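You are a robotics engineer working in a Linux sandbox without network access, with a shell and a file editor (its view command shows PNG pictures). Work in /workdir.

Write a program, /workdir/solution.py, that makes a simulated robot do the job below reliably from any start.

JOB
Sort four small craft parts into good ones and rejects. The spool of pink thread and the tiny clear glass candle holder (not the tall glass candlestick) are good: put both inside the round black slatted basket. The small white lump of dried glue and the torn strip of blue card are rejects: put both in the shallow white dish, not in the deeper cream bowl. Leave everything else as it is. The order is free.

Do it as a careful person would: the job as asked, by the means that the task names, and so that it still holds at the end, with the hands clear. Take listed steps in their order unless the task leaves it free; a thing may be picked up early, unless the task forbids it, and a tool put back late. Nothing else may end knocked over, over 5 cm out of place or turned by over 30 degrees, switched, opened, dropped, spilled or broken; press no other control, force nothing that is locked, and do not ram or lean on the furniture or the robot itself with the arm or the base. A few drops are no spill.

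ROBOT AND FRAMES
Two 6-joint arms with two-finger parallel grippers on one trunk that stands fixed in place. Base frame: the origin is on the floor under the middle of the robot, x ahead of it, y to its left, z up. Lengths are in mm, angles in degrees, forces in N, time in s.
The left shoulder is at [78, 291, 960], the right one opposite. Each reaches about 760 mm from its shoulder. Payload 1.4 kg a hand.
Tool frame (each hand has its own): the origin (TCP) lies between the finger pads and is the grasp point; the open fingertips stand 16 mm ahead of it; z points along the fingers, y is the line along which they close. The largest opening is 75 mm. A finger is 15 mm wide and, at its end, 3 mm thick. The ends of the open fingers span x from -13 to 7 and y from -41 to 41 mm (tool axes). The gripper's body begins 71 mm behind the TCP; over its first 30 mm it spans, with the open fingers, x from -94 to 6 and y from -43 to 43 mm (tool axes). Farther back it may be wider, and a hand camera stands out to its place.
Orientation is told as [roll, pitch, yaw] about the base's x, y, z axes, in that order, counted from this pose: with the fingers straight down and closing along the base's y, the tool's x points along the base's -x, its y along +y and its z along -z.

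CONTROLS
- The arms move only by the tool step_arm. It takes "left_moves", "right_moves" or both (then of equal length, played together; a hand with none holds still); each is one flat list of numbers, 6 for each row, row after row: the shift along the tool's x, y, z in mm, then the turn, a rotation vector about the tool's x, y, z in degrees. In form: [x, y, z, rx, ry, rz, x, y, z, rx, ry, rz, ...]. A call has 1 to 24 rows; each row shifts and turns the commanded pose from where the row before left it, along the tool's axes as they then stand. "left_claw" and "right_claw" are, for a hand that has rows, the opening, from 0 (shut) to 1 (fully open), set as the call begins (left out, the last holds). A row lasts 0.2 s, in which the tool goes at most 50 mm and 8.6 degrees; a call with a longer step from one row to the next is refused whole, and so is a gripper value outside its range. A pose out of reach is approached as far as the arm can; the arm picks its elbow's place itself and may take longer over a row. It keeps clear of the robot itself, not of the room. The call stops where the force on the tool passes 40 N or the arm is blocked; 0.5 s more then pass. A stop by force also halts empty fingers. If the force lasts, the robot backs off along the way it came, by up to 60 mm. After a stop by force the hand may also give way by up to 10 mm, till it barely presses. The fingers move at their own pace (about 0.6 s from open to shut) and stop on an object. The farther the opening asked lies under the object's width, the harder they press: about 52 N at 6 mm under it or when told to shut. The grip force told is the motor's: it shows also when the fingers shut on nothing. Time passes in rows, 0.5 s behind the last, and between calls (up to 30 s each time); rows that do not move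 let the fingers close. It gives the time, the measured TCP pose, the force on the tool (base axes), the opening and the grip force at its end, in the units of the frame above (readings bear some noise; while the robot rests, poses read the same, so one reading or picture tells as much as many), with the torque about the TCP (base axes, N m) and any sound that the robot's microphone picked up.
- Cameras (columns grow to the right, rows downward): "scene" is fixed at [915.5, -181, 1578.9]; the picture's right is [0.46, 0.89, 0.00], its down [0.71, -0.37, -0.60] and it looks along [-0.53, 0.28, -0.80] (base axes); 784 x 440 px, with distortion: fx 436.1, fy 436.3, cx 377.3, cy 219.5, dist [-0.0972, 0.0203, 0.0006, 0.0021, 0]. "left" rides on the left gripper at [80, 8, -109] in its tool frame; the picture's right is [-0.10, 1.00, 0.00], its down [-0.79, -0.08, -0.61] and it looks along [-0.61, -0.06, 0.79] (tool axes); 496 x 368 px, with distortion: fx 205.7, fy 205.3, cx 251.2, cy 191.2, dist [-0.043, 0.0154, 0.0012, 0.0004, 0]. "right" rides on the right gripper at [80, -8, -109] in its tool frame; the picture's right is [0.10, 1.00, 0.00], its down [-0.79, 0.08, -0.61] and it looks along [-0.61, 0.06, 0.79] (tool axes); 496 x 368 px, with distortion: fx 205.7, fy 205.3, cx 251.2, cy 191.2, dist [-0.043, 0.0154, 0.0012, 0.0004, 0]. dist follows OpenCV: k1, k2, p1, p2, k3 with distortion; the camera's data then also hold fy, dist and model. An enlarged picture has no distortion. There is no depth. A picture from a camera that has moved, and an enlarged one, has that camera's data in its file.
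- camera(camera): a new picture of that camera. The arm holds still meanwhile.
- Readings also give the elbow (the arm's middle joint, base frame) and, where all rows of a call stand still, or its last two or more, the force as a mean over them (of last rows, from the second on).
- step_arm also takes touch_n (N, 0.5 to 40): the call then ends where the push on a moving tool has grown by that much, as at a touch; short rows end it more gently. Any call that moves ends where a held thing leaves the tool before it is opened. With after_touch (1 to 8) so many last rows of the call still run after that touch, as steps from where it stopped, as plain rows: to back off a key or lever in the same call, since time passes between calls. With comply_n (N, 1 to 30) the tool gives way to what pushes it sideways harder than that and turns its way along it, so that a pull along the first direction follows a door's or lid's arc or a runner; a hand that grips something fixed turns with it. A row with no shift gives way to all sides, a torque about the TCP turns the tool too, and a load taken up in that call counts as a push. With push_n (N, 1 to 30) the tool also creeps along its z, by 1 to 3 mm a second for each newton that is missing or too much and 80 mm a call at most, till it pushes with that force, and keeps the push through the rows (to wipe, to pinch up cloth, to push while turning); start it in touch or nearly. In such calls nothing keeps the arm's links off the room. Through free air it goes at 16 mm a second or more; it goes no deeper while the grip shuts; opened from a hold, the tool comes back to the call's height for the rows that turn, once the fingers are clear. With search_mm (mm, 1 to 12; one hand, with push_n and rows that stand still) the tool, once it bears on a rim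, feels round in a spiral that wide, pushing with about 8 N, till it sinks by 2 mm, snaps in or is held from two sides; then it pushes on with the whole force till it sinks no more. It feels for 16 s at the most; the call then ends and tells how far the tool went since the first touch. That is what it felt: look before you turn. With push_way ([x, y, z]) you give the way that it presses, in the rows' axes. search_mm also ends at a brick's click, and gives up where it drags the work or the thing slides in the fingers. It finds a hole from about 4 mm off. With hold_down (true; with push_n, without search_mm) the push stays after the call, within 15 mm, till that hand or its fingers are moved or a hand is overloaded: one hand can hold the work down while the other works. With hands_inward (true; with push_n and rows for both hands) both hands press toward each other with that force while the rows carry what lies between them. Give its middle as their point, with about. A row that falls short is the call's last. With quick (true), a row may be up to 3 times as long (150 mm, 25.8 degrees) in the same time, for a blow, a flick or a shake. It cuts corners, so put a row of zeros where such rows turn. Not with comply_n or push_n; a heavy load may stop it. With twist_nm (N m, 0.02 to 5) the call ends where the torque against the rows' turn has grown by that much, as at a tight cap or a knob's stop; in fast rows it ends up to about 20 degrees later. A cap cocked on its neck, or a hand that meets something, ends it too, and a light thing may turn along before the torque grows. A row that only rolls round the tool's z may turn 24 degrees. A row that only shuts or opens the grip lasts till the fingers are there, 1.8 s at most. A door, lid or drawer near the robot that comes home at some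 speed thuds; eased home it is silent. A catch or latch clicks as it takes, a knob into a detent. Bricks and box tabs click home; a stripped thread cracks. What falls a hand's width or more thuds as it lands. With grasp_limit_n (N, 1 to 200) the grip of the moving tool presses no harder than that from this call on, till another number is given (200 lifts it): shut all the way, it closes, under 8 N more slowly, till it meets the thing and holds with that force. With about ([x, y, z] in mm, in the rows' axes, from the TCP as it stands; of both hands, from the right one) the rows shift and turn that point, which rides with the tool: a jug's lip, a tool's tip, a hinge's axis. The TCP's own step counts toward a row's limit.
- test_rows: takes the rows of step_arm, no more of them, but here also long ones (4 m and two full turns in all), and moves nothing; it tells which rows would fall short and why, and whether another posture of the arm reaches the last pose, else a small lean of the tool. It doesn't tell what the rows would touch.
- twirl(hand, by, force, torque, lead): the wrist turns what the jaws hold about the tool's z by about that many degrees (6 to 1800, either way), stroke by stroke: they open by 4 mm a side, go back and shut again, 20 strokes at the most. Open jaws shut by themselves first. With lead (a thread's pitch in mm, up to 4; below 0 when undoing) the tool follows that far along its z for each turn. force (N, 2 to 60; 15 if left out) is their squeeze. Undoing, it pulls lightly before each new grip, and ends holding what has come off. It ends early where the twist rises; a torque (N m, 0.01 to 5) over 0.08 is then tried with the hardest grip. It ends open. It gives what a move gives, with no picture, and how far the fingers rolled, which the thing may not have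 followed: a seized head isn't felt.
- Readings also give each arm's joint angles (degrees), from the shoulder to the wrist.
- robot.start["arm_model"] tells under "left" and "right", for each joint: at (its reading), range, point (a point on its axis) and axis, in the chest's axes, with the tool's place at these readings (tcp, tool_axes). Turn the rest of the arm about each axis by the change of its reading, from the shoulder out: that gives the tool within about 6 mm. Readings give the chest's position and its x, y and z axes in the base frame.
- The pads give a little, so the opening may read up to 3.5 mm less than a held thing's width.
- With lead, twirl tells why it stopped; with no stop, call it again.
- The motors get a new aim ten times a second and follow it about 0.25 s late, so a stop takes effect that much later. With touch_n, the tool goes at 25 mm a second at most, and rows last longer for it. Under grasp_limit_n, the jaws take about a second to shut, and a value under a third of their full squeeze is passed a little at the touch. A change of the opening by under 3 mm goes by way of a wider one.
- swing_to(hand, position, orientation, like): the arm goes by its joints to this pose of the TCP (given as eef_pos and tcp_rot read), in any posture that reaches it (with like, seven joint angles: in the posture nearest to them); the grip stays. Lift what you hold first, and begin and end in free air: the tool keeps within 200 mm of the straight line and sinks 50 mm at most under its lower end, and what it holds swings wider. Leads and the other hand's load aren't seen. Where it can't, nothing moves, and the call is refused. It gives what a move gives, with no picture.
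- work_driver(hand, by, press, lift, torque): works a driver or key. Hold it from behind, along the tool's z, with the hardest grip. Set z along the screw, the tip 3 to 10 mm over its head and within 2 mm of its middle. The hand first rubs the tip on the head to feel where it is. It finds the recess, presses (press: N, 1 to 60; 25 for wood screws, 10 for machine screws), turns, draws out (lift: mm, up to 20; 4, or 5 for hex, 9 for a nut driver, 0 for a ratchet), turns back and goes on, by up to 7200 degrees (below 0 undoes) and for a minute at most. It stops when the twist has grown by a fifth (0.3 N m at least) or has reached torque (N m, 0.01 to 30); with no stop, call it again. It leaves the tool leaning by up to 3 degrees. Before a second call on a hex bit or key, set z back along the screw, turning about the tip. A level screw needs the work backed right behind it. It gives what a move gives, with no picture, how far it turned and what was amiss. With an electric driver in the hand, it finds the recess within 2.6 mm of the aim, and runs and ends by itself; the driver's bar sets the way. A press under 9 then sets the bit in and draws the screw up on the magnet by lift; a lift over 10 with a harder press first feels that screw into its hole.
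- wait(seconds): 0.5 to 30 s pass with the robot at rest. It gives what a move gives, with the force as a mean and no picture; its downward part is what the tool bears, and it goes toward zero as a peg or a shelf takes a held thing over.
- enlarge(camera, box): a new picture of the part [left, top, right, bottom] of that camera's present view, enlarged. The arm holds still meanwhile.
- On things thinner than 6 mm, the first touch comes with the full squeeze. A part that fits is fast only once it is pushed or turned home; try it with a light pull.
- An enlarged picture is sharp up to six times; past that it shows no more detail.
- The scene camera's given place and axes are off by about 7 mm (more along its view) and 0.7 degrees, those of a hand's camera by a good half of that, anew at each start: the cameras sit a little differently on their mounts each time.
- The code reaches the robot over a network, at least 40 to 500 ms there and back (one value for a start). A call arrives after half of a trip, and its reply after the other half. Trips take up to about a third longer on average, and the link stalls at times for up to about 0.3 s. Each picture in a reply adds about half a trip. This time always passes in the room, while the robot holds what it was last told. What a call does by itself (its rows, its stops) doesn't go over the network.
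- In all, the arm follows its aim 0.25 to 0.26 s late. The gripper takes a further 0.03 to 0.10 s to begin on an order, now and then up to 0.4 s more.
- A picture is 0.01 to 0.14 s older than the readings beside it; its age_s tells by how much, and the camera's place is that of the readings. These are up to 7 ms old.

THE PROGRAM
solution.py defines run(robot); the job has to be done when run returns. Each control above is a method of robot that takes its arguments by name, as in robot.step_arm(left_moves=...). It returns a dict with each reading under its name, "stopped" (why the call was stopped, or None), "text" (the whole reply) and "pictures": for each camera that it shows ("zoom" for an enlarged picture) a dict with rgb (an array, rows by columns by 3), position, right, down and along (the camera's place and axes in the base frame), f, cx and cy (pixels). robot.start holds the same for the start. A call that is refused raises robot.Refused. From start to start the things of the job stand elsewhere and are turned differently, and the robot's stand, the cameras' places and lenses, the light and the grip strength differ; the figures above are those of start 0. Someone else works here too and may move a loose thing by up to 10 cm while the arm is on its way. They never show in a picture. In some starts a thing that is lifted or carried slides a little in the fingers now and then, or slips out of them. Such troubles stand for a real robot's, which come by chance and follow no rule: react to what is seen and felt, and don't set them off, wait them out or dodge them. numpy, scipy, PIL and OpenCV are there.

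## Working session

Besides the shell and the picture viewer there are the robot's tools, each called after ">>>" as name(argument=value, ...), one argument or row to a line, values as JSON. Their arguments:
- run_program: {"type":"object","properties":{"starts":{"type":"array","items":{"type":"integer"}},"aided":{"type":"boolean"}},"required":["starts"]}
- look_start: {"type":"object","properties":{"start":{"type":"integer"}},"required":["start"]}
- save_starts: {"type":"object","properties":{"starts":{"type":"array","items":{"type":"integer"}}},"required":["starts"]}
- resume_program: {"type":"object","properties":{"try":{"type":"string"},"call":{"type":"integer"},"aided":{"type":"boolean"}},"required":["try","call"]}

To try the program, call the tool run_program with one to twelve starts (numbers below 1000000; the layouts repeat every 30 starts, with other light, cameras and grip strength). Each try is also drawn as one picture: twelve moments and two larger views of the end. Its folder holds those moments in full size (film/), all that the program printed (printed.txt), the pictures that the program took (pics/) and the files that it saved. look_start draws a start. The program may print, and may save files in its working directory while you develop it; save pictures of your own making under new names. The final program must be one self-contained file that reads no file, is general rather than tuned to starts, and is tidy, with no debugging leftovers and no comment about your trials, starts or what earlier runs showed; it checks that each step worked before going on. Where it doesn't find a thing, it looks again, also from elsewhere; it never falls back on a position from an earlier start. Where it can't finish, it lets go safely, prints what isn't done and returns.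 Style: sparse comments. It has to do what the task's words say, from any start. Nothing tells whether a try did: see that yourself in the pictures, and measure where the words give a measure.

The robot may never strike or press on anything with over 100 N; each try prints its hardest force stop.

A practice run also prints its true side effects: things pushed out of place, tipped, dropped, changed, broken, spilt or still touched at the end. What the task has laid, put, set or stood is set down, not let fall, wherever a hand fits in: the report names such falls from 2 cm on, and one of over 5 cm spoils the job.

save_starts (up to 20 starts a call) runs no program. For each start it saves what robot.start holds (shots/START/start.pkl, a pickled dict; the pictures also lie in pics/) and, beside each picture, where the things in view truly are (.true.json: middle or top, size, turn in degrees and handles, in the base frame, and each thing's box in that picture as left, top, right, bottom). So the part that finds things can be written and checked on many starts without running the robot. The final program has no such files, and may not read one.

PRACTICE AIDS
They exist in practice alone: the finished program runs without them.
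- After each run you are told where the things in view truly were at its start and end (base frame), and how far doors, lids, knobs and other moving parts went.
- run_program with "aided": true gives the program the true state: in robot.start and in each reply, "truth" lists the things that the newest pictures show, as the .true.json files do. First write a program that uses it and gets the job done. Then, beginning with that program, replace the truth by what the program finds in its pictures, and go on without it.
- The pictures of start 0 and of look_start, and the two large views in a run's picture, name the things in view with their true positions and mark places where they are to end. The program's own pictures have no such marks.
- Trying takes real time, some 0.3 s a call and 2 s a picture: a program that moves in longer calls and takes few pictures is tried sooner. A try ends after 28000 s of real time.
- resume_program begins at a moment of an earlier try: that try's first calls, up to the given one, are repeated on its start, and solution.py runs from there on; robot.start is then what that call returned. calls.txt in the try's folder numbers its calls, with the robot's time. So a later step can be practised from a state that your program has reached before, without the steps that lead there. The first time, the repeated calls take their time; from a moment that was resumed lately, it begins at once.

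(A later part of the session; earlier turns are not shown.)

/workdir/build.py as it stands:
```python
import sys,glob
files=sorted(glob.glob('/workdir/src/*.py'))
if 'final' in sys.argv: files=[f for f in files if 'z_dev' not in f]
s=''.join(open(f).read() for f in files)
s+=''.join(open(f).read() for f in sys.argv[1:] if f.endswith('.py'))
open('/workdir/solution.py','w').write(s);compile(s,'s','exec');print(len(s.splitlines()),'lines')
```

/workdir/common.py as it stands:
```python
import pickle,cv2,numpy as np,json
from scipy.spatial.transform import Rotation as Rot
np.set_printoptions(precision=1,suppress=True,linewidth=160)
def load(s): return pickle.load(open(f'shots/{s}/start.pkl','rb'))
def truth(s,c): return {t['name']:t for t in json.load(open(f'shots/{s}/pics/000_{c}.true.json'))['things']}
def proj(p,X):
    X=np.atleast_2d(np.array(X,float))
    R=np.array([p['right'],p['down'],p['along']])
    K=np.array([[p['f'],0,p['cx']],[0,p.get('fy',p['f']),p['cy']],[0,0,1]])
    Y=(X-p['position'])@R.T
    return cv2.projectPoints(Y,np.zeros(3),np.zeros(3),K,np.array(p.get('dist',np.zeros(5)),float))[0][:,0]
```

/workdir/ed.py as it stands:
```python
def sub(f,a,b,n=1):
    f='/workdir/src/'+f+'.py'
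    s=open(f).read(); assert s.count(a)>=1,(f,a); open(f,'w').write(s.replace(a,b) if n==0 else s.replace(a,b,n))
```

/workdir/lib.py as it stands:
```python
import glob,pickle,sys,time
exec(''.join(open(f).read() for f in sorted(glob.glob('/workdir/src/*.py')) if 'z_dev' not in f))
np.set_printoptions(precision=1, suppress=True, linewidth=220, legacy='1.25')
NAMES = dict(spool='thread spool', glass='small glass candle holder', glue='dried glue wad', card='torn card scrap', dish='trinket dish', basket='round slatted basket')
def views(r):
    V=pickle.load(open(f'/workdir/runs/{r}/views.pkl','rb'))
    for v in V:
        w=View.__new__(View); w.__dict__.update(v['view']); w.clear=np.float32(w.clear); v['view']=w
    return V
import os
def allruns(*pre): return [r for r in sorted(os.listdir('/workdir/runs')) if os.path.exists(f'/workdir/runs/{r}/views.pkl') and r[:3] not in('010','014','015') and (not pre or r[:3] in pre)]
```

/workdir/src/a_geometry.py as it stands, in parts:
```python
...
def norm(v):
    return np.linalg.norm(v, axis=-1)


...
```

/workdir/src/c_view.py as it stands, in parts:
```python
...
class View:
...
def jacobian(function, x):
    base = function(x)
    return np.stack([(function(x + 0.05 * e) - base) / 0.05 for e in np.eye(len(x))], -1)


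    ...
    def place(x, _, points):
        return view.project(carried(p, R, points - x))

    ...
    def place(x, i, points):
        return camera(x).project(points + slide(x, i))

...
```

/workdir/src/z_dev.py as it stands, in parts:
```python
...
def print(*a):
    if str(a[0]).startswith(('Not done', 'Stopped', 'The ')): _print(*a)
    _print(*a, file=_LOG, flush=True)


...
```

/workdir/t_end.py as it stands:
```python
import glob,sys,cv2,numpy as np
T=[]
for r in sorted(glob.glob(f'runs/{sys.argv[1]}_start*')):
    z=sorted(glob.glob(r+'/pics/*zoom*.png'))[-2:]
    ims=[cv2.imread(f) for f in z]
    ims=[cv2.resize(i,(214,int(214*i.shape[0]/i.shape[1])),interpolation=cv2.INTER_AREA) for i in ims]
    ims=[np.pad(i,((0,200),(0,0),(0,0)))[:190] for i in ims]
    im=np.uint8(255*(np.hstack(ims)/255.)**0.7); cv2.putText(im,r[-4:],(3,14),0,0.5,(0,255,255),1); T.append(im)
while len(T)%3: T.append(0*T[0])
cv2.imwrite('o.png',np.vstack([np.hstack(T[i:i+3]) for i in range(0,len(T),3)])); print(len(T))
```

```bash
cd /workdir && python3 - <<'EOF'
import glob,re,numpy as np
n=0
for f in sorted(glob.glob('runs/*/dev.txt')):
    t=open(f).read()
    if 'MOVED' in t: n+=1
    for m in re.finditer(r'MOVED (round slatted basket|trinket dish) \[(.*?)\] \[(.*?)\] call (\d+)',t):
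        a,b=(np.array(eval(m.group(i))) for i in (2,3))
        if np.linalg.norm(a-b)>30:
            r=[np.hypot(v[0]-60,v[1]+300) for v in (a,b)]
            print(f.split('/')[1],m.group(1),'moved %.0f'%np.linalg.norm(a-b),'r %.0f -> %.0f'%tuple(r),'call',m.group(4))
print(n,'aided runs')
EOF
python3 t_plan.py glass,spool | tail -14 | cut -c1-160
```

```text
012_start15 trinket dish moved 96 r 593 -> 549 call 65
013_start24 trinket dish moved 59 r 695 -> 638 call 213
018_start24 round slatted basket moved 59 r 755 -> 753 call 70
028_start307 round slatted basket moved 80 r 624 -> 559 call 10
029_start328 round slatted basket moved 73 r 754 -> 758 call 10
041_start477 trinket dish moved 40 r 597 -> 632 call 325
044_start477 trinket dish moved 30 r 647 -> 663 call 165
110 aided runs
 2 d697 gla f14 [25 -6 11 14 12] wall 7 | spo f 9 [-17   0   0   2   9] wall 7 |  room 12
16 d704 gla f15 [ 22   6 -11  15  12] wall 6 | spo f14 [-21  -2   3   3  13] wall 8 |  room 13
23 d708 gla f20 [ 23   7 -13  17  17] wall 6 | spo f13 [-22  -1   2   3  13] wall 7 |  room 14
 9 d708 gla f16 [20  6 -7 15 13] wall 6 | spo f13 [-22  -1   2   3  13] wall 7 |  room 12
27 d708 gla f20 [22  6 -7 16 16] wall 7 | spo f14 [-20   0  -1   4  13] wall 7 |  room 11
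 8 d712 gla f22 [22 -8 11 18 18] wall 6 | spo f14 [-21   1  -3   5  13] wall 6 |  room 12
21 d714 gla f25 [21 -8 11 18 21] wall 7 | spo f15 [-20   0   0   1  14] wall 7 |  room 11
19 d735 gla f34 [-16  12   1  12  32] wall 6 | spo f23 [10 -9  6 21 19] wall 8 |  room 11
11 d753 gla f35 [-20 -10   6  17  32] wall 4 | spo f32 [ -3  22 -10  24  28] wall 7 |  room 12
22 d753 gla f36 [-16 -13  10  19  32] wall 4 | spo f34 [-27  24 -18  17  31] wall 8 |  room 11
28 d753 gla f36 [-14 -14  10  20  32] wall 4 | spo f32 [-17  26 -14  20  29] wall 7 |  room 11
24 d754 gla f35 [-15 -13   7  19  32] wall 3 | spo f35 [-18  26  -1   9  33] wall 8 |  room 12
29 d765 gla f40 [-24  12  -6  19  36] wall 4 | spo f35 [-41  12  -9  15  32] wall 6 |  room 8
falls [13.  10.1] [39.8 34.8] n>20 [9 6] room [ 8  9 10 10 11 11 11 11 11 11 11 11 12 12 12 12 12 12 12 12 12 12 12 12 12 12 13 13 13 14]
```

```bash
cd /workdir && python3 - <<'EOF'
from lib import *
from common import load,truth
for s in (19,11,22,28,24,29,21,8,27,9,23,16):
    T={}
    for c in('scene','left','right'): T.update(truth(s,c))
    b=np.array(T[NAMES['basket']]['centre'])
    print(s,b,'right %.0f left %.0f'%(np.hypot(b[0]-60,b[1]+300),np.hypot(b[0]-60,b[1]-300)),'ring',T.get('ring light',{}).get('centre'),{k:T[NAMES[k]]['centre'][:2] for k in('glass','spool')})
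EOF
```

```text
19 [730.   2. 788.] right 735 left 733 ring [585.0, 321.0, 955.0] {'glass': [540.0, -18.0], 'spool': [479.0, 33.0]}
11 [765. -34. 788.] right 754 left 780 ring [620.0, 286.0, 955.0] {'glass': [624.0, -76.0], 'spool': [622.0, 39.0]}
22 [765. -33. 788.] right 754 left 780 ring [620.0, 286.0, 955.0] {'glass': [651.0, -109.0], 'spool': [641.0, 18.0]}
28 [765. -33. 788.] right 754 left 780 ring [620.0, 286.0, 955.0] {'glass': [649.0, -120.0], 'spool': [574.0, -119.0]}
24 [ 793. -120.  788.] right 755 left 845 ring [620.0, 286.0, 955.0] {'glass': [453.0, 50.0], 'spool': [682.0, 11.0]}
29 [ 803. -115.  788.] right 766 left 851 ring [585.0, 321.0, 955.0] {'glass': [485.0, 115.0], 'spool': [621.0, -82.0]}
21 [744. -93. 788.] right 715 left 789 ring [549.0, 286.0, 955.0] {'glass': [441.0, -10.0], 'spool': [661.0, 17.0]}
8 [ 762. -179.  788.] right 712 left 850 ring [585.0, 251.0, 955.0] {'glass': [438.0, -46.0], 'spool': [583.0, -173.0]}
27 [730. -69. 788.] right 709 left 765 ring [585.0, 251.0, 955.0] {'glass': [440.0, -96.0], 'spool': [649.0, -148.0]}
9 [730. -69. 788.] right 709 left 765 ring [585.0, 251.0, 955.0] {'glass': [442.0, 33.0], 'spool': [496.0, -24.0]}
23 [730. -69. 788.] right 709 left 765 ring [585.0, 251.0, 955.0] {'glass': [601.0, -31.0], 'spool': [618.0, -113.0]}
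16 [ 747. -146.  788.] right 704 left 819 ring [549.0, 286.0, 955.0] {'glass': [606.0, 12.0], 'spool': [576.0, -105.0]}
```

```bash
cd /workdir && python3 build.py final && awk 'length>120{print FILENAME": "FNR": "length}' solution.py; python3 -m pyflakes solution.py 2>&1 | head; grep -n -i -E 'truth|pickle|open\(|imwrite|debug|start [0-9]|trial|earlier run' solution.py; python3 - <<'EOF'
import ast,re,collections
s=open('/workdir/solution.py').read(); t=ast.parse(s)
names=[n.name for n in ast.walk(t) if isinstance(n,(ast.FunctionDef,ast.ClassDef))]+[x.id for n in t.body if isinstance(n,ast.Assign) for tg in n.targets for x in ast.walk(tg) if isinstance(x,ast.Name)]
print('used once:',[n for n in names if len(re.findall(r'\b%s\b'%n,s))<2])
EOF
diff solution_036.bak solution.py
```

```text
1311 lines
python3.13: No module named pyflakes
494:        trials = rng.normal(size=(2500, len(x))) * spread * scale * rng.uniform(0.3, 1, (2500, 1))
495:        trials[0] = 0
496:        score = -0.15 * (((x + trials) / spread) ** 2).sum(1)
500:                uv = place(x, i, points) + np.einsum("nij,tj->tni", jacobian(lambda y: place(y, i, points), x), trials)
504:        x = x + trials[score.argmax()]
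used once: []
24a25
> SHOVE = 95
184c185
<         self.aim = self.reading()
---
>         self.aim, self.dropped = self.reading(), False
264a266
>         self.dropped |= "left the tool" in self.state["text"]
785c787
< def plan_grasp(arm, part, obstacles, goal, failed, last):
---
> def plan_grasp(arm, part, obstacles, goal, failed=(), last=None):
797,799c799,800
<         off_middle = [0, 14] if part.kind == "card" else [0]
<         skew, flip, tilt, lean, gap, short = grid(np.linspace(-1, 1, 11), [0, 180], np.arange(0, 51, 5),
<                                                   np.arange(-30, 31, 5), gaps, off_middle)
---
>         skew, flip, tilt, lean, gap = grid(np.linspace(-1, 1, 11), [0, 180], np.arange(0, 51, 5),
>                                            np.arange(-30, 31, 5), gaps)
801,803c802
<         place = part.at - short[:, None] * level(part.yaw + flip)
<         cost = 4 * np.abs(skew) + 11 * skew ** 2 + 0.3 * short
<         cost += 0.9 * np.abs(lean) + 0.15 * np.abs(tilt - 12 - 13 * far)
---
>         cost = 4 * np.abs(skew) + 11 * skew ** 2 + 0.9 * np.abs(lean) + 0.15 * np.abs(tilt - 12 - 13 * far)
807c806
<         heading, place, ahead = outward + swing, part.at, ahead + extra[:, None]
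---
>         heading, ahead = outward + swing, ahead + extra[:, None]
814c813
<     p = place + height * UP - ahead * R[..., 2]
---
>     p = part.at + height * UP - ahead * R[..., 2]
817,818c816,818
<     p[:, 2] += np.maximum(part.at[2] + 1 - lowest, 0)
<     cost[~arm.reaches(p, R, slack=1)] = np.inf
---
>     rise = np.maximum(part.at[2] + 1 - lowest, 0)
>     p[:, 2] += rise
>     cost[~arm.reaches(p, R, slack=1) | (rise > 8)] = np.inf
819a820
>     swept = np.vstack([finger_points(g, side) for g in np.arange(WIDTH[part.kind][0], gaps[0], 9) for side in (-1, 1)])
824c825,826
<         return np.where(gap[i] == gaps[0], wide, slim) + 2 * np.maximum(6 - clearance(aligned, obstacles), 0)
---
>         total = np.where(gap[i] == gaps[0], wide, slim) + 2 * np.maximum(6 - clearance(aligned, obstacles), 0)
>         return np.where(clearance(carried(p[i], R[i], swept), obstacles) < 2, np.inf, total)
829a832,855
> def plan_shove(arm, part, obstacles, goal):
>     """Pose and stroke with which the shut fingers slide a hemmed-in part to where it can be gripped."""
>     def frees(way):
>         ends = (Thing(part.kind, part.at + (SHOVE - lag) * level(way), part.yaw, part.lying) for lag in (25, 40))
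>         return all(clearance(end.points(), obstacles) > -7 and plan_grasp(arm, end, obstacles, goal) for end in ends)
> 
>     ways = list(filter(frees, part.yaw + np.arange(0, 360, 180 if part.kind == "card" else 30)))
>     if not ways:
>         return None
>     way, side, tilt, lean = grid(ways, np.arange(-180, 180, 15), np.arange(0, 56, 5), np.arange(-30, 31, 10))
>     R, along = attitude(way + side, tilt, lean), level(way)
>     p = part.at - (part.shape[:, 0].max() + 15) * along + 5 * UP - 16 * R[..., 2]
>     cost = 0.1 * tilt + 0.2 * np.abs(lean) + 0.2 * np.abs(np.abs(side) - 90)
>     cost[~(arm.reaches(p, R) & arm.reaches(p + SHOVE * along, R))] = np.inf
> 
>     def penalty(i):
>         stroke = np.hstack([carried(p[i] + s * along[i], R[i], hand_points(0)) for s in np.linspace(0, SHOVE, 7)])
>         room = clearance(stroke, obstacles)
>         return np.where(room < -8, np.inf, crowding(p[i], R[i], 0, obstacles, 11) + 0.5 * np.maximum(8 - room, 0) ** 2)
> 
>     best = cheapest(cost, penalty)
>     return None if best is None else (p[best], R[best], SHOVE * along[best])
> 
> 
1055c1081,1085
<         return self.held is not None and WIDTH[self.held][0] < self.arm.gap < WIDTH[self.held][1]
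---
>         if self.held is None:
>             return False
>         # A card that lay on its side rolls when lifted and then hangs by one flap, between shut fingers.
>         by_flap = self.held == "card" and self.load is not None and not self.arm.dropped
>         return (by_flap or WIDTH[self.held][0] < self.arm.gap) and self.arm.gap < WIDTH[self.held][1]
1087c1117,1148
<         self.held = kind
---
>         self.held, arm.dropped = kind, False
> 
>     def lift(self, part):
>         """Takes up the gripped part, first drawing it out from under the rim of a container."""
>         arm = self.arm
>         p, R = arm.pose()
>         self.load = (part.points() - p) @ R
>         for container in (self.things[kind] for kind in WALLS):
>             under = WALLS[container.kind][1][0] + 3 - norm((part.points() - container.at)[:, :2]).min()
>             if under > 0 and not container.holds(part):
>                 p, R = arm.commanded()
>                 arm.move(p + (under + 20) * level(bearing(part.at - container.at)), R, pace=3)
>         p, R = self.source = arm.pose()
>         arm.move(*arm.above(p - R[:, 2] * [30, 30, 0], R, 50), pace=4)
>         arm.rest()
> 
>     def shove(self, kind):
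>         """Slides a part that the fingers can't get around into the open."""
>         arm = self.arm
>         self.look_over(self.things[kind].at)
>         part = self.things[kind] if self.spot(kind) else None
>         if plan := part and plan_shove(arm, part, self.obstacles(part), self.things[GOALS[kind]]):
>             p, R, stroke = plan
>             self.travel(*arm.above(p, R, HIGH_LOOK))
>             self.look()
>             arm.grip(0, 4)
>             if arm.descend(p, R, (LOW_LOOK, 18, 1)):
>                 self.handled.add(kind)
>                 arm.land()
>                 p, R = arm.commanded()
>                 arm.move(p + stroke, R, pace=4)
>             self.let_go(0, 60)
1099,1104c1160,1162
<                 p, R = self.source = arm.pose()
<                 self.load = (self.things.pop(kind).points() - p) @ R
<                 arm.move(*arm.above(p - R[:, 2] * [30, 30, 0], R, 50), pace=4)
<                 arm.rest()
<                 if self.holding():
<                     return True
---
>                 self.lift(self.things.pop(kind))
>             if self.holding():
>                 return True
1106a1165,1166
>         if pose is None and kind in self.things:
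>             self.shove(kind)
1114a1175,1183
>     def settle(self, goal):
>         """Takes up what is left of the drop into the basket, till the load or the fingers rest lightly on it."""
>         arm = self.arm
>         drop = carried(*arm.pose(), self.load)[:, 2].min() - goal.surface(goal.at)
>         room = clearance(carried(*arm.pose(), hand_points(arm.gap)), self.obstacles(goal))
>         if goal.kind == "basket" and (depth := min(drop, room, 18)) > 4:
>             p, R = arm.commanded()
>             arm.move(p - depth * UP, R, pace=3)
> 
1144a1214
>                         self.settle(goal)
```

```bash
cd /workdir && sed -i 's/\btrials\b/guesses/g' src/c_view.py && python3 - <<'EOF'
from ed import sub
sub('c_view', '''                uv = place(x, i, points) + np.einsum("nij,tj->tni", jacobian(lambda y: place(y, i, points), x), guesses)
''', '''                slopes = jacobian(lambda y: place(y, i, points), x)
                uv = place(x, i, points) + np.einsum("nij,tj->tni", slopes, guesses)
''')
EOF
python3 build.py final && awk 'length>120{print FNR": "length}' solution.py; cp solution.py solution_046.bak
```

```text
1312 lines
```

>>> run_program(
  starts=[3018,3019,3020,3021,3022,3023,3024,3025,3026,3027,3028,3029],
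  aided=false,
)

```text
start 3018: the program ran to its end; ended at 263 s after 143 calls; force stops 0; side effects: none; picture: runs/046_start3018/film.png
truly, at the start (base frame, mm): thread spool middle [505.0, -212.0, 771.0], turned 147.0 degrees; round slatted basket middle [617.0, -130.0, 788.0], turned -39.0 degrees; small glass candle holder middle [497.0, -76.0, 764.0], turned -45.0 degrees; dried glue wad middle [339.0, 79.0, 756.0], turned 131.0 degrees; trinket dish middle [470.0, 47.0, 762.0], turned 101.0 degrees; torn card scrap middle [395.0, -121.0, 759.0], turned -77.0 degrees; ring light middle [549.0, 215.0, 955.0], turned -45.0 degrees; ring light key middle [528.0, 203.0, 772.0], slid to -0.0 (shut 0.0, open 2.0)
truly, at the end (base frame, mm): thread spool middle [605.0, -155.0, 775.0], turned -161.0 degrees; round slatted basket middle [617.0, -130.0, 788.0], turned -39.0 degrees; small glass candle holder middle [614.0, -115.0, 768.0], turned -16.0 degrees; dried glue wad middle [456.0, 58.0, 764.0], turned 115.0 degrees; trinket dish middle [470.0, 46.0, 762.0], turned 102.0 degrees; torn card scrap middle [476.0, 39.0, 770.0], turned -138.0 degrees; glue dish middle [176.0, 648.0, 763.0], turned -26.0 degrees; glued vase middle [290.0, 542.0, 802.0], turned -45.0 degrees; silver glitter jar lid middle [168.0, 764.0, 866.0], turned -45.0 degrees; flat glue brush middle [22.0, 739.0, 756.0], turned -53.0 degrees; shallow plastic tub middle [309.0, 562.0, 777.0], turned -28.0 degrees; silver glitter jar middle [168.0, 764.0, 811.0], turned -45.0 degrees; glue bottle lid middle [95.0, 823.0, 861.0], turned 105.0 degrees; plastic offcut middle [93.0, 780.0, 751.0], turned -38.0 degrees; glue bottle middle [95.0, 823.0, 807.0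], turned 105.0 degrees; tall glass candlestick middle [260.0, 790.0, 852.0], turned -35.0 degrees
truly, parts that move: ring light key slides from 0 (shut) to 2 (open) mm: -0 at the start, -0 to -0 on the way, -0 at the end; tripod head turns from 0 (shut) to 25 (open) degrees: 0.2 at the start, 0.2 to 0.2 on the way, 0.2 at the end

start 3019: the program ran to its end; ended at 300 s after 154 calls; force stops 0; side effects: small glass candle holder was let fall 2 cm into its place; picture: runs/046_start3019/film.png
truly, at the start (base frame, mm): thread spool middle [479.0, 33.0, 771.0], turned -93.0 degrees; round slatted basket middle [730.0, 2.0, 788.0], turned -45.0 degrees; small glass candle holder middle [540.0, -18.0, 764.0], turned -52.0 degrees; dried glue wad middle [371.0, 93.0, 756.0], turned -23.0 degrees; trinket dish middle [474.0, 185.0, 762.0], turned -138.0 degrees; torn card scrap middle [490.0, -66.0, 759.0], turned -178.0 degrees; ring light middle [585.0, 321.0, 955.0], turned -45.0 degrees; ring light key middle [563.0, 309.0, 772.0], slid to -0.0 (shut 0.0, open 2.0)
truly, at the end (base frame, mm): thread spool middle [762.0, -3.0, 775.0], turned -96.0 degrees; round slatted basket middle [727.0, 0.0, 788.0], turned -45.0 degrees; small glass candle holder middle [718.0, 8.0, 768.0], turned -65.0 degrees; dried glue wad middle [475.0, 166.0, 766.0], turned -73.0 degrees; trinket dish middle [474.0, 185.0, 762.0], turned -140.0 degrees; torn card scrap middle [474.0, 186.0, 769.0], turned -142.0 degrees; glued vase middle [325.0, 648.0, 802.0], turned -45.0 degrees; glue dish middle [211.0, 755.0, 763.0], turned -26.0 degrees; shallow plastic tub middle [344.0, 668.0, 777.0], turned -28.0 degrees; flat glue brush middle [57.0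, 845.0, 756.0], turned -53.0 degrees; silver glitter jar lid middle [203.0, 870.0, 866.0], turned -45.0 degrees; silver glitter jar middle [203.0, 870.0, 811.0], turned -45.0 degrees
truly, parts that move: ring light key slides from 0 (shut) to 2 (open) mm: -0 at the start, -0 to -0 on the way, -0 at the end

start 3020: the program ran to its end; ended at 275 s after 153 calls; force stops 0; side effects: none; picture: runs/046_start3020/film.png
truly, at the start (base frame, mm): thread spool middle [590.0, -40.0, 771.0], turned -83.0 degrees; round slatted basket middle [693.0, -113.0, 788.0], turned 41.0 degrees; small glass candle holder middle [470.0, 45.0, 764.0], turned -57.0 degrees; dried glue wad middle [274.0, 84.0, 756.0], turned -86.0 degrees; trinket dish middle [546.0, 115.0, 762.0], turned -45.0 degrees; torn card scrap middle [476.0, -73.0, 759.0], turned -112.0 degrees; ring light middle [549.0, 286.0, 955.0], turned -45.0 degrees; ring light key middle [528.0, 274.0, 772.0], slid to -0.0 (shut 0.0, open 2.0); eraser middle [589.0, -196.0, 756.0], turned -45.0 degrees
truly, at the end (base frame, mm): thread spool middle [675.0, -120.0, 775.0], turned -62.0 degrees; round slatted basket middle [693.0, -114.0, 788.0], turned 41.0 degrees; small glass candle holder middle [725.0, -118.0, 768.0], turned -81.0 degrees; dried glue wad middle [562.0, 110.0, 764.0], turned -69.0 degrees; trinket dish middle [546.0, 115.0, 762.0], turned -44.0 degrees; torn card scrap middle [542.0, 123.0, 771.0], turned -137.0 degrees; glued vase middle [290.0, 613.0, 802.0], turned -45.0 degrees; glue dish middle [176.0, 719.0, 763.0], turned -26.0 degrees; shallow plastic tub middle [309.0, 633.0, 777.0], turned -28.0 degrees; silver glitter jar lid middle [168.0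, 834.0, 866.0], turned -45.0 degrees; flat glue brush middle [22.0, 810.0, 756.0], turned -53.0 degrees; silver glitter jar middle [168.0, 834.0, 811.0], turned -45.0 degrees; glue bottle lid middle [95.0, 894.0, 861.0], turned 105.0 degrees; glue bottle middle [95.0, 894.0, 807.0], turned 105.0 degrees; tall glass candlestick middle [261.0, 861.0, 852.0], turned -35.0 degrees
truly, parts that move: ring light key slides from 0 (shut) to 2 (open) mm: -0 at the start, -0 to -0 on the way, -0 at the end

start 3021: the program ran to its end; ended at 478 s after 263 calls; force stops 1, the hardest at 40 N; side effects: none; picture: runs/046_start3021/film.png
truly, at the start (base frame, mm): thread spool middle [661.0, 17.0, 771.0], turned 129.0 degrees; round slatted basket middle [744.0, -93.0, 788.0], turned -135.0 degrees; small glass candle holder middle [441.0, -10.0, 764.0], turned 145.0 degrees; dried glue wad middle [318.0, 147.0, 756.0], turned 169.0 degrees; trinket dish middle [464.0, 101.0, 762.0], turned -132.0 degrees; torn card scrap middle [513.0, -127.0, 759.0], turned -108.0 degrees; ring light middle [549.0, 286.0, 955.0], turned -45.0 degrees; ring light key middle [528.0, 274.0, 772.0], slid to -0.0 (shut 0.0, open 2.0); eraser middle [589.0, -196.0, 756.0], turned -45.0 degrees
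truly, at the end (base frame, mm): thread spool middle [736.0, -102.0, 775.0], turned 114.0 degrees; round slatted basket middle [739.0, -100.0, 788.0], turned -133.0 degrees; small glass candle holder middle [774.0, -100.0, 768.0], turned 135.0 degrees; dried glue wad middle [477.0, 108.0, 764.0], turned -168.0 degrees; trinket dish middle [462.0, 101.0, 762.0], turned -136.0 degrees; torn card scrap middle [452.0, 101.0, 767.0], turned -83.0 degrees; glued vase middle [290.0, 613.0, 802.0], turned -45.0 degrees; glue dish middle [176.0, 719.0, 763.0], turned -26.0 degrees; shallow plastic tub middle [309.0, 633.0, 777.0], turned -28.0 degrees; silver glitter jar lid middle [168.0, 834.0, 866.0], turned -45.0 degrees; flat glue brush middle [22.0, 810.0, 756.0], turned -53.0 degrees; silver glitter jar middle [168.0, 834.0, 811.0], turned -45.0 degrees; glue bottle lid middle [95.0, 894.0, 861.0], turned 105.0 degrees
truly, parts that move: ring light key slides from 0 (shut) to 2 (open) mm: -0 at the start, -0 to -0 on the way, -0 at the end

start 3022: the program ran to its end; ended at 241 s after 143 calls; force stops 0; side effects: thread spool was let fall 2 cm into its place; small glass candle holder was let fall 3 cm into its place; picture: runs/046_start3022/film.png
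truly, at the start (base frame, mm): thread spool middle [641.0, 18.0, 771.0], turned 64.0 degrees; round slatted basket middle [765.0, -33.0, 788.0], turned -45.0 degrees; small glass candle holder middle [651.0, -109.0, 764.0], turned 67.0 degrees; dried glue wad middle [392.0, 60.0, 756.0], turned -11.0 degrees; trinket dish middle [545.0, 69.0, 762.0], turned -31.0 degrees; torn card scrap middle [514.0, -33.0, 759.0], turned -54.0 degrees; ring light middle [620.0, 286.0, 955.0], turned -45.0 degrees; ring light key middle [599.0, 274.0, 772.0], slid to -0.0 (shut 0.0, open 2.0); eraser middle [659.0, -196.0, 756.0], turned -45.0 degrees
truly, at the end (base frame, mm): thread spool middle [735.0, -45.0, 775.0], turned 57.0 degrees; round slatted basket middle [760.0, -33.0, 788.0], turned -45.0 degrees; small glass candle holder middle [758.0, -25.0, 768.0], turned 62.0 degrees; dried glue wad middle [534.0, 53.0, 768.0], turned -83.0 degrees; trinket dish middle [545.0, 69.0, 762.0], turned -31.0 degrees; torn card scrap middle [549.0, 73.0, 770.0], turned -40.0 degrees; glue dish middle [246.0, 719.0, 763.0], turned -26.0 degrees; glued vase middle [361.0, 613.0, 802.0], turned -45.0 degrees; flat glue brush middle [93.0, 810.0, 756.0], turned -53.0 degrees; silver glitter jar lid middle [239.0, 834.0, 866.0], turned -45.0 degrees; shallow plastic tub middle [379.0, 633.0, 777.0], turned -28.0 degrees; silver glitter jar middle [239.0, 834.0, 811.0], turned -45.0 degrees; glue bottle lid middle [166.0, 894.0, 861.0], turned 105.0 degrees; plastic offcut middle [164.0, 851.0, 751.0], turned -38.0 degrees
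truly, parts that move: ring light key slides from 0 (shut) to 2 (open) mm: -0 at the start, -0 to -0 on the way, -0 at the end

start 3023: the program ran to its end; ended at 433 s after 232 calls; force stops 0; side effects: none; picture: runs/046_start3023/film.png
truly, at the start (base frame, mm): thread spool middle [618.0, -113.0, 771.0], turned 47.0 degrees; round slatted basket middle [730.0, -69.0, 788.0], turned -45.0 degrees; small glass candle holder middle [601.0, -31.0, 764.0], turned -23.0 degrees; dried glue wad middle [350.0, 32.0, 756.0], turned 104.0 degrees; trinket dish middle [582.0, 80.0, 762.0], turned -45.0 degrees; torn card scrap middle [488.0, -92.0, 759.0], turned 104.0 degrees; ring light middle [585.0, 251.0, 955.0], turned -45.0 degrees; ring light key middle [563.0, 239.0, 772.0], slid to -0.0 (shut 0.0, open 2.0); eraser middle [624.0, -231.0, 756.0], turned -45.0 degrees
truly, at the end (base frame, mm): thread spool middle [712.0, -110.0, 775.0], turned 48.0 degrees; round slatted basket middle [727.0, -80.0, 788.0], turned -39.0 degrees; small glass candle holder middle [747.0, -75.0, 768.0], turned -12.0 degrees; dried glue wad middle [577.0, 63.0, 766.0], turned 88.0 degrees; trinket dish middle [581.0, 80.0, 762.0], turned -45.0 degrees; torn card scrap middle [580.0, 83.0, 769.0], turned -154.0 degrees; glued vase middle [325.0, 578.0, 802.0], turned -45.0 degrees; glue dish middle [211.0, 684.0, 763.0], turned -26.0 degrees; shallow plastic tub middle [344.0, 598.0, 777.0], turned -28.0 degrees; silver glitter jar lid middle [203.0, 799.0, 866.0], turned -45.0 degrees; flat glue brush middle [57.0, 774.0, 756.0], turned -53.0 degrees; silver glitter jar middle [203.0, 799.0, 811.0], turned -45.0 degrees; glue bottle lid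 middle [130.0, 858.0, 861.0], turned 105.0 degrees; glue bottle middle [130.0, 858.0, 807.0], turned 105.0 degrees; tall glass candlestick middle [296.0, 825.0, 852.0], turned -35.0 degrees
truly, parts that move: ring light key slides from 0 (shut) to 2 (open) mm: -0 at the start, -0 to -0 on the way, -0 at the end

start 3024: the program ran to its end; ended at 258 s after 144 calls; force stops 0; side effects: small glass candle holder was let fall 2 cm into its place; picture: runs/046_start3024/film.png
truly, at the start (base frame, mm): thread spool middle [682.0, 11.0, 771.0], turned -100.0 degrees; round slatted basket middle [793.0, -120.0, 788.0], turned 146.0 degrees; small glass candle holder middle [453.0, 50.0, 764.0], turned -142.0 degrees; dried glue wad middle [428.0, 150.0, 756.0], turned -149.0 degrees; trinket dish middle [617.0, 115.0, 762.0], turned -45.0 degrees; torn card scrap middle [595.0, -65.0, 759.0], turned 15.0 degrees; ring light middle [620.0, 286.0, 955.0], turned -45.0 degrees
truly, at the end (base frame, mm): thread spool middle [762.0, -143.0, 775.0], turned -144.0 degrees; round slatted basket middle [791.0, -120.0, 788.0], turned 146.0 degrees; small glass candle holder middle [785.0, -113.0, 768.0], turned -170.0 degrees; dried glue wad middle [612.0, 97.0, 766.0], turned -84.0 degrees; trinket dish middle [617.0, 115.0, 762.0], turned -45.0 degrees; torn card scrap middle [616.0, 117.0, 767.0], turned 26.0 degrees; glue dish middle [247.0, 719.0, 763.0], turned -26.0 degrees; glued vase middle [361.0, 613.0, 802.0], turned -45.0 degrees; flat glue brush middle [93.0, 810.0, 756.0], turned -53.0 degrees; silver glitter jar lid middle [239.0, 834.0, 866.0], turned -45.0 degrees; shallow plastic tub middle [380.0, 633.0, 777.0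], turned -28.0 degrees; silver glitter jar middle [239.0, 834.0, 811.0], turned -45.0 degrees; glue bottle lid middle [166.0, 894.0, 861.0], turned 105.0 degrees
truly, parts that move: ring light key slides from 0 (shut) to 2 (open) mm: -0 at the start, -0 to -0 on the way, -0 at the end

start 3025: the program ran to its end; ended at 253 s after 156 calls; force stops 0; side effects: none; picture: runs/046_start3025/film.png
truly, at the start (base frame, mm): thread spool middle [485.0, -151.0, 771.0], turned 163.0 degrees; round slatted basket middle [728.0, -112.0, 788.0], turned 151.0 degrees; small glass candle holder middle [630.0, 45.0, 764.0], turned 44.0 degrees; dried glue wad middle [441.0, 20.0, 756.0], turned -41.0 degrees; trinket dish middle [546.0, 115.0, 762.0], turned -45.0 degrees; torn card scrap middle [574.0, 3.0, 759.0], turned -136.0 degrees; ring light middle [549.0, 286.0, 955.0], turned -45.0 degrees; ring light key middle [528.0, 274.0, 772.0], slid to -0.0 (shut 0.0, open 2.0)
truly, at the end (base frame, mm): thread spool middle [715.0, -123.0, 775.0], turned 164.0 degrees; round slatted basket middle [726.0, -115.0, 788.0], turned 154.0 degrees; small glass candle holder middle [752.0, -100.0, 768.0], turned 31.0 degrees; dried glue wad middle [530.0, 125.0, 764.0], turned -70.0 degrees; trinket dish middle [547.0, 115.0, 762.0], turned -44.0 degrees; torn card scrap middle [554.0, 109.0, 771.0], turned -136.0 degrees; glued vase middle [290.0, 613.0, 802.0], turned -45.0 degrees; glue dish middle [176.0, 719.0, 763.0], turned -26.0 degrees; shallow plastic tub middle [309.0, 633.0, 777.0], turned -28.0 degrees; silver glitter jar lid middle [168.0, 834.0, 866.0], turned -45.0 degrees; flat glue brush middle [22.0, 810.0, 756.0],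 turned -53.0 degrees; silver glitter jar middle [168.0, 834.0, 811.0], turned -45.0 degrees; glue bottle lid middle [95.0, 894.0, 861.0], turned 105.0 degrees; tall glass candlestick middle [261.0, 861.0, 852.0], turned -35.0 degrees; glue bottle middle [95.0, 894.0, 807.0], turned 105.0 degrees
truly, parts that move: ring light key slides from 0 (shut) to 2 (open) mm: -0 at the start, -0 to -0 on the way, -0 at the end

start 3026: the program ran to its end; ended at 293 s after 151 calls; force stops 0; side effects: none; picture: runs/046_start3026/film.png
truly, at the start (base frame, mm): thread spool middle [529.0, -184.0, 771.0], turned 158.0 degrees; round slatted basket middle [730.0, -150.0, 788.0], turned -126.0 degrees; small glass candle holder middle [454.0, 20.0, 764.0], turned -113.0 degrees; dried glue wad middle [441.0, 86.0, 756.0], turned -140.0 degrees; trinket dish middle [595.0, 53.0, 762.0], turned -20.0 degrees; torn card scrap middle [414.0, -19.0, 759.0], turned -49.0 degrees; ring light middle [585.0, 251.0, 955.0], turned -45.0 degrees; ring light key middle [563.0, 239.0, 772.0], slid to -0.0 (shut 0.0, open 2.0)
truly, at the end (base frame, mm): thread spool middle [721.0, -154.0, 775.0], turned 157.0 degrees; round slatted basket middle [730.0, -150.0, 788.0], turned -126.0 degrees; small glass candle holder middle [763.0, -142.0, 768.0], turned -147.0 degrees; dried glue wad middle [594.0, 36.0, 764.0], turned -45.0 degrees; trinket dish middle [594.0, 53.0, 762.0], turned -22.0 degrees; torn card scrap middle [594.0, 67.0, 773.0], turned 5.0 degrees; glue dish middle [211.0, 684.0, 763.0], turned -26.0 degrees; glued vase middle [325.0, 578.0, 802.0], turned -45.0 degrees; silver glitter jar lid middle [203.0, 799.0, 866.0], turned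 -45.0 degrees; shallow plastic tub middle [344.0, 598.0, 777.0], turned -28.0 degrees; flat glue brush middle [57.0, 774.0, 756.0], turned -53.0 degrees; silver glitter jar middle [203.0, 799.0, 811.0], turned -45.0 degrees; glue bottle lid middle [130.0, 858.0, 861.0], turned 105.0 degrees; glue bottle middle [130.0, 858.0, 807.0], turned 105.0 degrees; tall glass candlestick middle [296.0, 825.0, 852.0], turned -35.0 degrees
truly, parts that move: ring light key slides from 0 (shut) to 2 (open) mm: -0 at the start, -0 to -0 on the way, -0 at the end

start 3027: the program ran to its end; ended at 257 s after 155 calls; force stops 0; side effects: none; picture: runs/046_start3027/film.png
truly, at the start (base frame, mm): thread spool middle [649.0, -148.0, 771.0], turned 67.0 degrees; round slatted basket middle [730.0, -69.0, 788.0], turned -45.0 degrees; small glass candle holder middle [440.0, -96.0, 764.0], turned 57.0 degrees; dried glue wad middle [408.0, 5.0, 756.0], turned -69.0 degrees; trinket dish middle [590.0, 60.0, 762.0], turned 32.0 degrees; torn card scrap middle [506.0, -123.0, 759.0], turned -42.0 degrees; ring light middle [585.0, 251.0, 955.0], turned -45.0 degrees; ring light key middle [563.0, 239.0, 772.0], slid to -0.0 (shut 0.0, open 2.0); eraser middle [624.0, -231.0, 756.0], turned -45.0 degrees
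truly, at the end (base frame, mm): thread spool middle [701.0, -79.0, 775.0], turned 65.0 degrees; round slatted basket middle [726.0, -69.0, 788.0], turned -47.0 degrees; small glass candle holder middle [745.0, -55.0, 768.0], turned 36.0 degrees; dried glue wad middle [598.0, 46.0, 764.0], turned -99.0 degrees; trinket dish middle [590.0, 60.0, 762.0], turned 32.0 degrees; torn card scrap middle [586.0, 67.0, 769.0], turned 29.0 degrees; glued vase middle [325.0, 578.0, 802.0], turned -45.0 degrees; shallow plastic tub middle [344.0, 598.0, 777.0], turned -28.0 degrees
truly, parts that move: ring light key slides from 0 (shut) to 2 (open) mm: -0 at the start, -0 to -0 on the way, -0 at the end

start 3028: the program ran to its end; ended at 280 s after 155 calls; force stops 0; side effects: none; picture: runs/046_start3028/film.png
truly, at the start (base frame, mm): thread spool middle [574.0, -119.0, 771.0], turned 121.0 degrees; round slatted basket middle [765.0, -33.0, 788.0], turned -45.0 degrees; small glass candle holder middle [649.0, -120.0, 764.0], turned -139.0 degrees; dried glue wad middle [505.0, -78.0, 756.0], turned -38.0 degrees; trinket dish middle [632.0, 88.0, 762.0], turned 35.0 degrees; torn card scrap middle [527.0, 28.0, 759.0], turned 42.0 degrees; ring light middle [620.0, 286.0, 955.0], turned -45.0 degrees; ring light key middle [599.0, 274.0, 772.0], slid to -0.0 (shut 0.0, open 2.0)
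truly, at the end (base frame, mm): thread spool middle [748.0, -7.0, 768.0], turned 131.0 degrees; round slatted basket middle [762.0, -34.0, 788.0], turned -47.0 degrees; small glass candle holder middle [766.0, -48.0, 768.0], turned -122.0 degrees; dried glue wad middle [624.0, 83.0, 767.0], turned -73.0 degrees; trinket dish middle [632.0, 87.0, 762.0], turned 34.0 degrees; torn card scrap middle [647.0, 79.0, 774.0], turned 37.0 degrees; glue dish middle [246.0, 719.0, 763.0], turned -26.0 degrees; glued vase middle [361.0, 613.0, 802.0], turned -45.0 degrees; silver glitter jar lid middle [239.0, 834.0, 866.0], turned -45.0 degrees; shallow plastic tub middle [379.0, 633.0, 777.0], turned -28.0 degrees; silver glitter jar middle [239.0, 834.0, 811.0], turned -45.0 degrees; plastic offcut middle [164.0, 851.0, 751.0], turned -38.0 degrees
truly, parts that move: ring light key slides from 0 (shut) to 2 (open) mm: -0 at the start, -0 to -0 on the way, -0 at the end

start 3029: the program ran to its end; ended at 331 s after 158 calls; force stops 0; side effects: small glass candle holder was let fall 3 cm into its place; picture: runs/046_start3029/film.png
truly, at the start (base frame, mm): thread spool middle [621.0, -82.0, 771.0], turned -31.0 degrees; round slatted basket middle [803.0, -115.0, 788.0], turned -164.0 degrees; small glass candle holder middle [485.0, 115.0, 764.0], turned -129.0 degrees; dried glue wad middle [363.0, 153.0, 756.0], turned 24.0 degrees; trinket dish middle [597.0, 35.0, 762.0], turned -121.0 degrees; torn card scrap middle [534.0, -57.0, 759.0], turned 149.0 degrees; ring light middle [585.0, 321.0, 955.0], turned -45.0 degrees
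truly, at the end (base frame, mm): thread spool middle [773.0, -125.0, 775.0], turned -39.0 degrees; round slatted basket middle [798.0, -121.0, 788.0], turned -161.0 degrees; small glass candle holder middle [802.0, -111.0, 768.0], turned -145.0 degrees; dried glue wad middle [592.0, 20.0, 766.0], turned -95.0 degrees; trinket dish middle [597.0, 35.0, 762.0], turned -121.0 degrees; torn card scrap middle [596.0, 38.0, 767.0], turned -167.0 degrees; glued vase middle [325.0, 648.0, 802.0], turned -45.0 degrees; glue dish middle [211.0, 754.0, 763.0], turned -26.0 degrees; shallow plastic tub middle [344.0, 668.0, 777.0], turned -28.0 degrees; flat glue brush middle [57.0, 845.0, 756.0], turned -53.0 degrees; silver glitter jar lid middle [204.0, 870.0, 866.0], turned -45.0 degrees; silver glitter jar middle [204.0, 870.0, 811.0], turned -45.0 degrees
truly, parts that move: ring light key slides from 0 (shut) to 2 (open) mm: -0 at the start, -0 to -0 on the way, -0 at the end
```

```bash
cd /workdir && wc -c runs/046*/printed.txt; python3 t_end.py 046 && echo ok; head -3 runs/046_start3021/calls.txt; awk '{print}' runs/046_start3021/calls.txt | cut -c1-110 | grep -n -i -E 'stop|force|left the' | head
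```

```text
0 runs/046_start3018/printed.txt
0 runs/046_start3019/printed.txt
0 runs/046_start3020/printed.txt
0 runs/046_start3021/printed.txt
0 runs/046_start3022/printed.txt
0 runs/046_start3023/printed.txt
0 runs/046_start3024/printed.txt
0 runs/046_start3025/printed.txt
0 runs/046_start3026/printed.txt
0 runs/046_start3027/printed.txt
0 runs/046_start3028/printed.txt
0 runs/046_start3029/printed.txt
0 total
12
ok
1 0.1 s camera
2 1.4 s enlarge
3 5.1 s enlarge
```

View /workdir/o.png

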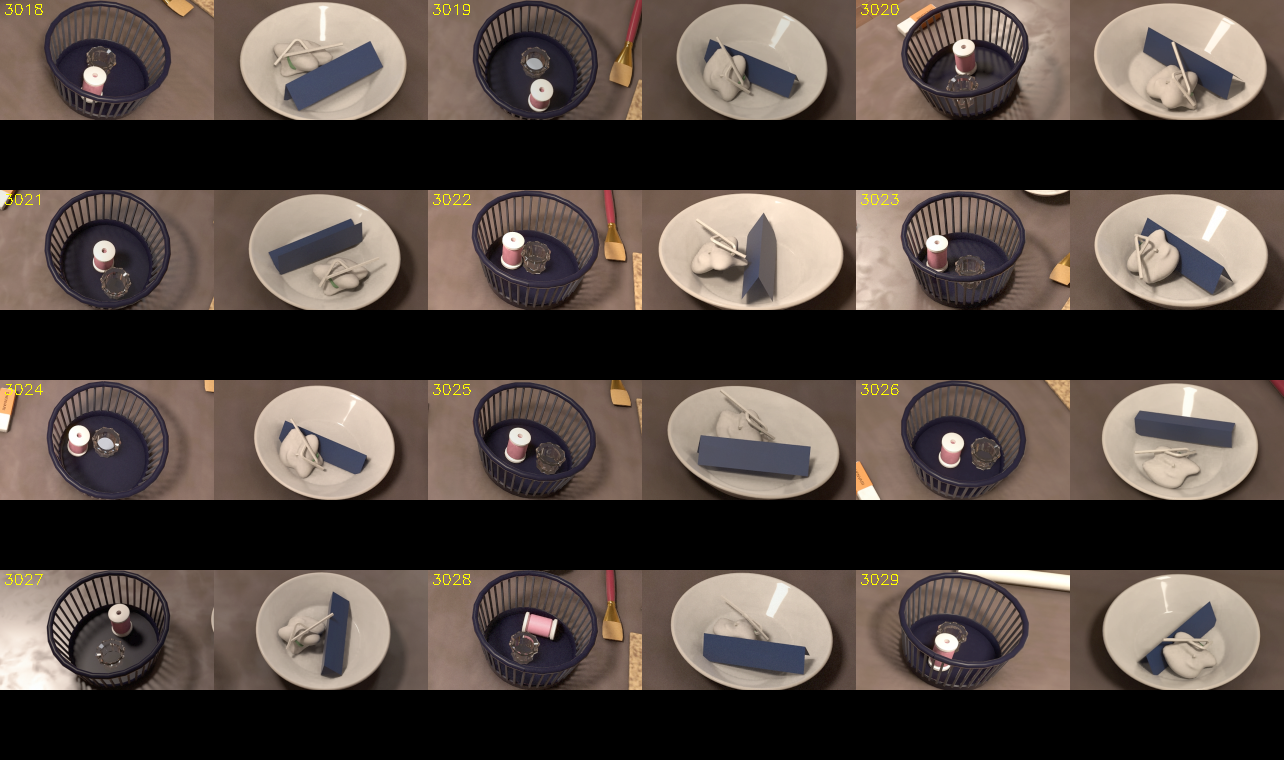

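View /workdir/runs/046_start3021/film.png

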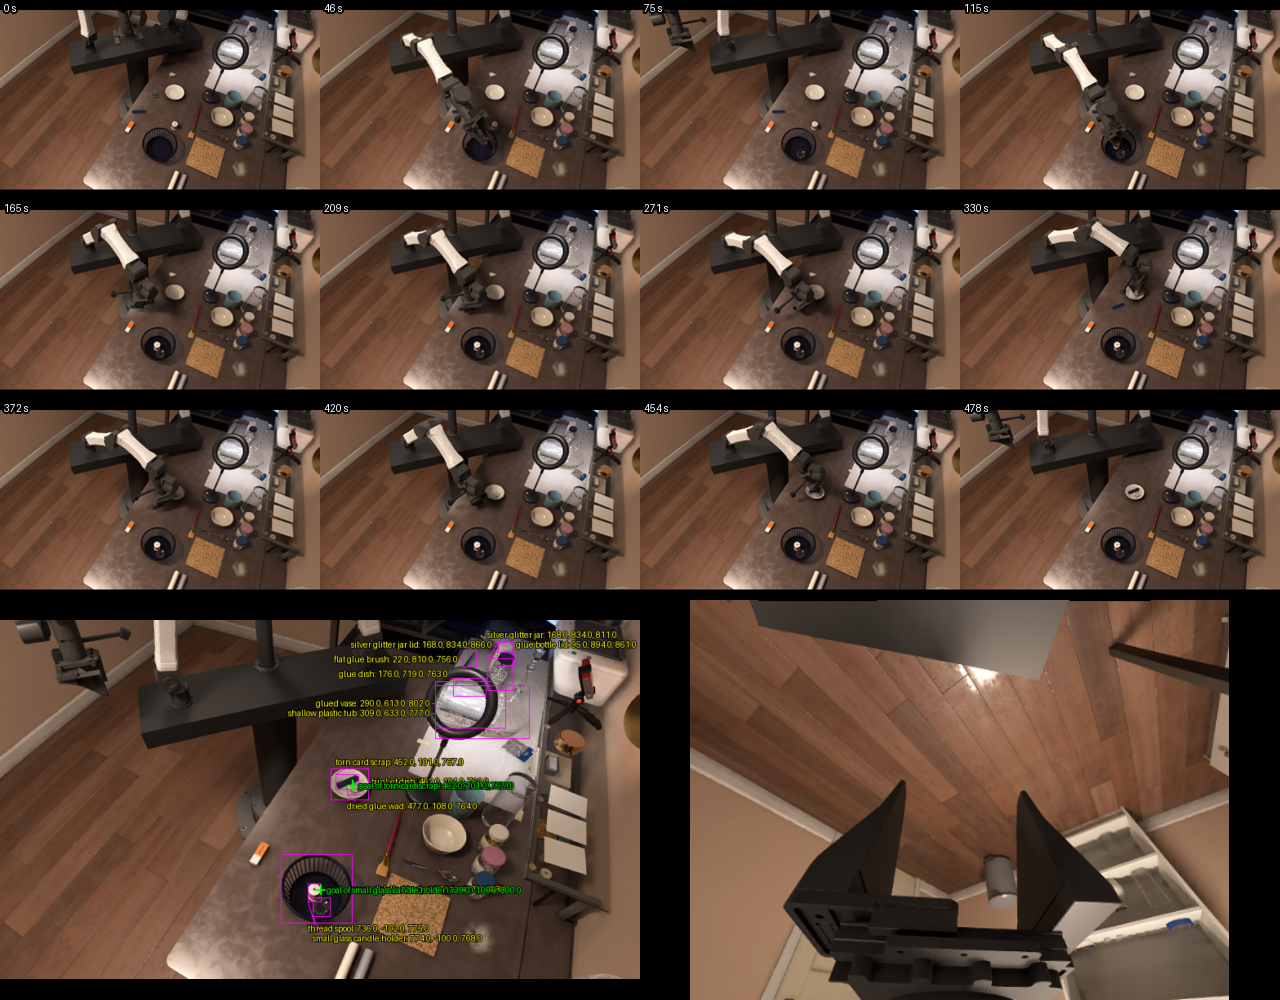

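```bash
cd /workdir && for s in 3021 3023; do echo $s; awk '{printf "%s%s ", substr($4,1,1), ($1%10==0? "("$1")":"")}' runs/046_start$s/calls.txt; echo; done; ls runs/046_start3021 runs/046_start3021/pics | head -80 | tr '\n' ' '; cat tiles.py
```

```text
3021
c e e s s s c s c e(10) s s c e s s s s s s(20) s s c s s s c s s s(30) c s s s s s s s c e(40) s s c e s s c e s s(50) s s s s c s s s c s(60) s s s s c s s s s s(70) s s c e s s c e s s(80) c e s s s s s s s s(90) s s s s s s s c e c(100) e e s s c e s s c e(110) s s s s s s s s s s(120) s s s s s s c e c e(130) e s s c e s s c e s(140) s s s s s s s s s s(150) s c e s s c e s s c(160) e s s s s s s s s c(170) s s s s c s s c s s(180) s s s s c e s c e e(190) c e e s s c e s s c(200) e s s s s s s s s s(210) s s s c e c e e s s(220) c e s s c e s s s s(230) s s s s s s s s s s(240) s s c s s s c s s c(250) s s s s s s c e s c(260) e e s 
3023
c e e s s s c s c e(10) s s c e s s s s s s(20) c s s s c s s s s s(30) c s s s s s s s c e(40) s s c e s s c e s s(50) s s s s s c s s s s(60) c s s s s c s s s c(70) s s s s s s s s s c(80) s s s s s c s s s s(90) s c s s s s s s c e(100) s s c e s s c e s s(110) s s s s s s s s s s(120) s s s s s s s s s s(130) s s s s c e c e e s(140) s c e s s c e s s s(150) s s s s s s s s s s(160) s s s s s s s s s s(170) c c s s s s c s s s(180) c s s s s s s c e s(190) s c e s s c e s s s(200) s s s s s s s s s s(210) s c s s s s c s c s(220) s s s s s c e s c e(230) e s 
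runs/046_start3021: calls.txt film film.png pics printed.txt solution.py  runs/046_start3021/pics: 000_left.json 000_left.png 000_right.json 000_right.png 000_scene.json 000_scene.png 001_scene.json 001_scene.png 002_zoom.json 002_zoom.png 003_zoom.json 003_zoom.png 009_right.json 009_right.png 011_right.json 011_right.png 012_zoom.json 012_zoom.png 016_right.json 016_right.png 017_zoom.json 017_zoom.png 028_right.json 028_right.png 033_scene.json 033_scene.png 037_scene.json 037_scene.png 048_scene.json 048_scene.png 049_zoom.json 049_zoom.png 053_right.json 053_right.png 054_zoom.json 054_zoom.png 058_right.json 058_right.png 059_zoom.json 059_zoom.png 068_right.json 068_right.png 072_scene.json 072_scene.png 079_scene.json 079_scene.png 089_scene.json 089_scene.png 090_zoom.json 090_zoom.png 094_right.json 094_right.png 095_zoom.json 095_zoom.png 098_right.json 098_right.png 099_zoom.json 099_zoom.png 119_scene.json 119_scene.png 120_zoom.json 120_zoom.png 121_scene.json 121_scene.png 122_zoom.json 122_zoom.png 123_zoom.json 123_zoom.png 127_right.json 127_right.png 128_zoom.json import sys,cv2,glob,numpy as np
r=sys.argv[1];ims=[]
for n in sys.argv[2:]:
    f=glob.glob(f'/workdir/runs/{r}/pics/{int(n):03d}_*.png')[0];im=cv2.imread(f);s=min(400/im.shape[1],290/im.shape[0]);im=cv2.resize(im,None,fx=s,fy=s,interpolation=cv2.INTER_AREA)
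    im=np.pad(im,((0,290-im.shape[0]),(0,400-im.shape[1]),(0,0)));cv2.putText(im,n,(5,18),0,0.6,(0,255,255),1);ims.append(im)
while len(ims)%4: ims.append(0*ims[0])
cv2.imwrite('/workdir/o.png',np.vstack([np.hstack(ims[i:i+4]) for i in range(0,len(ims),4)]))
```

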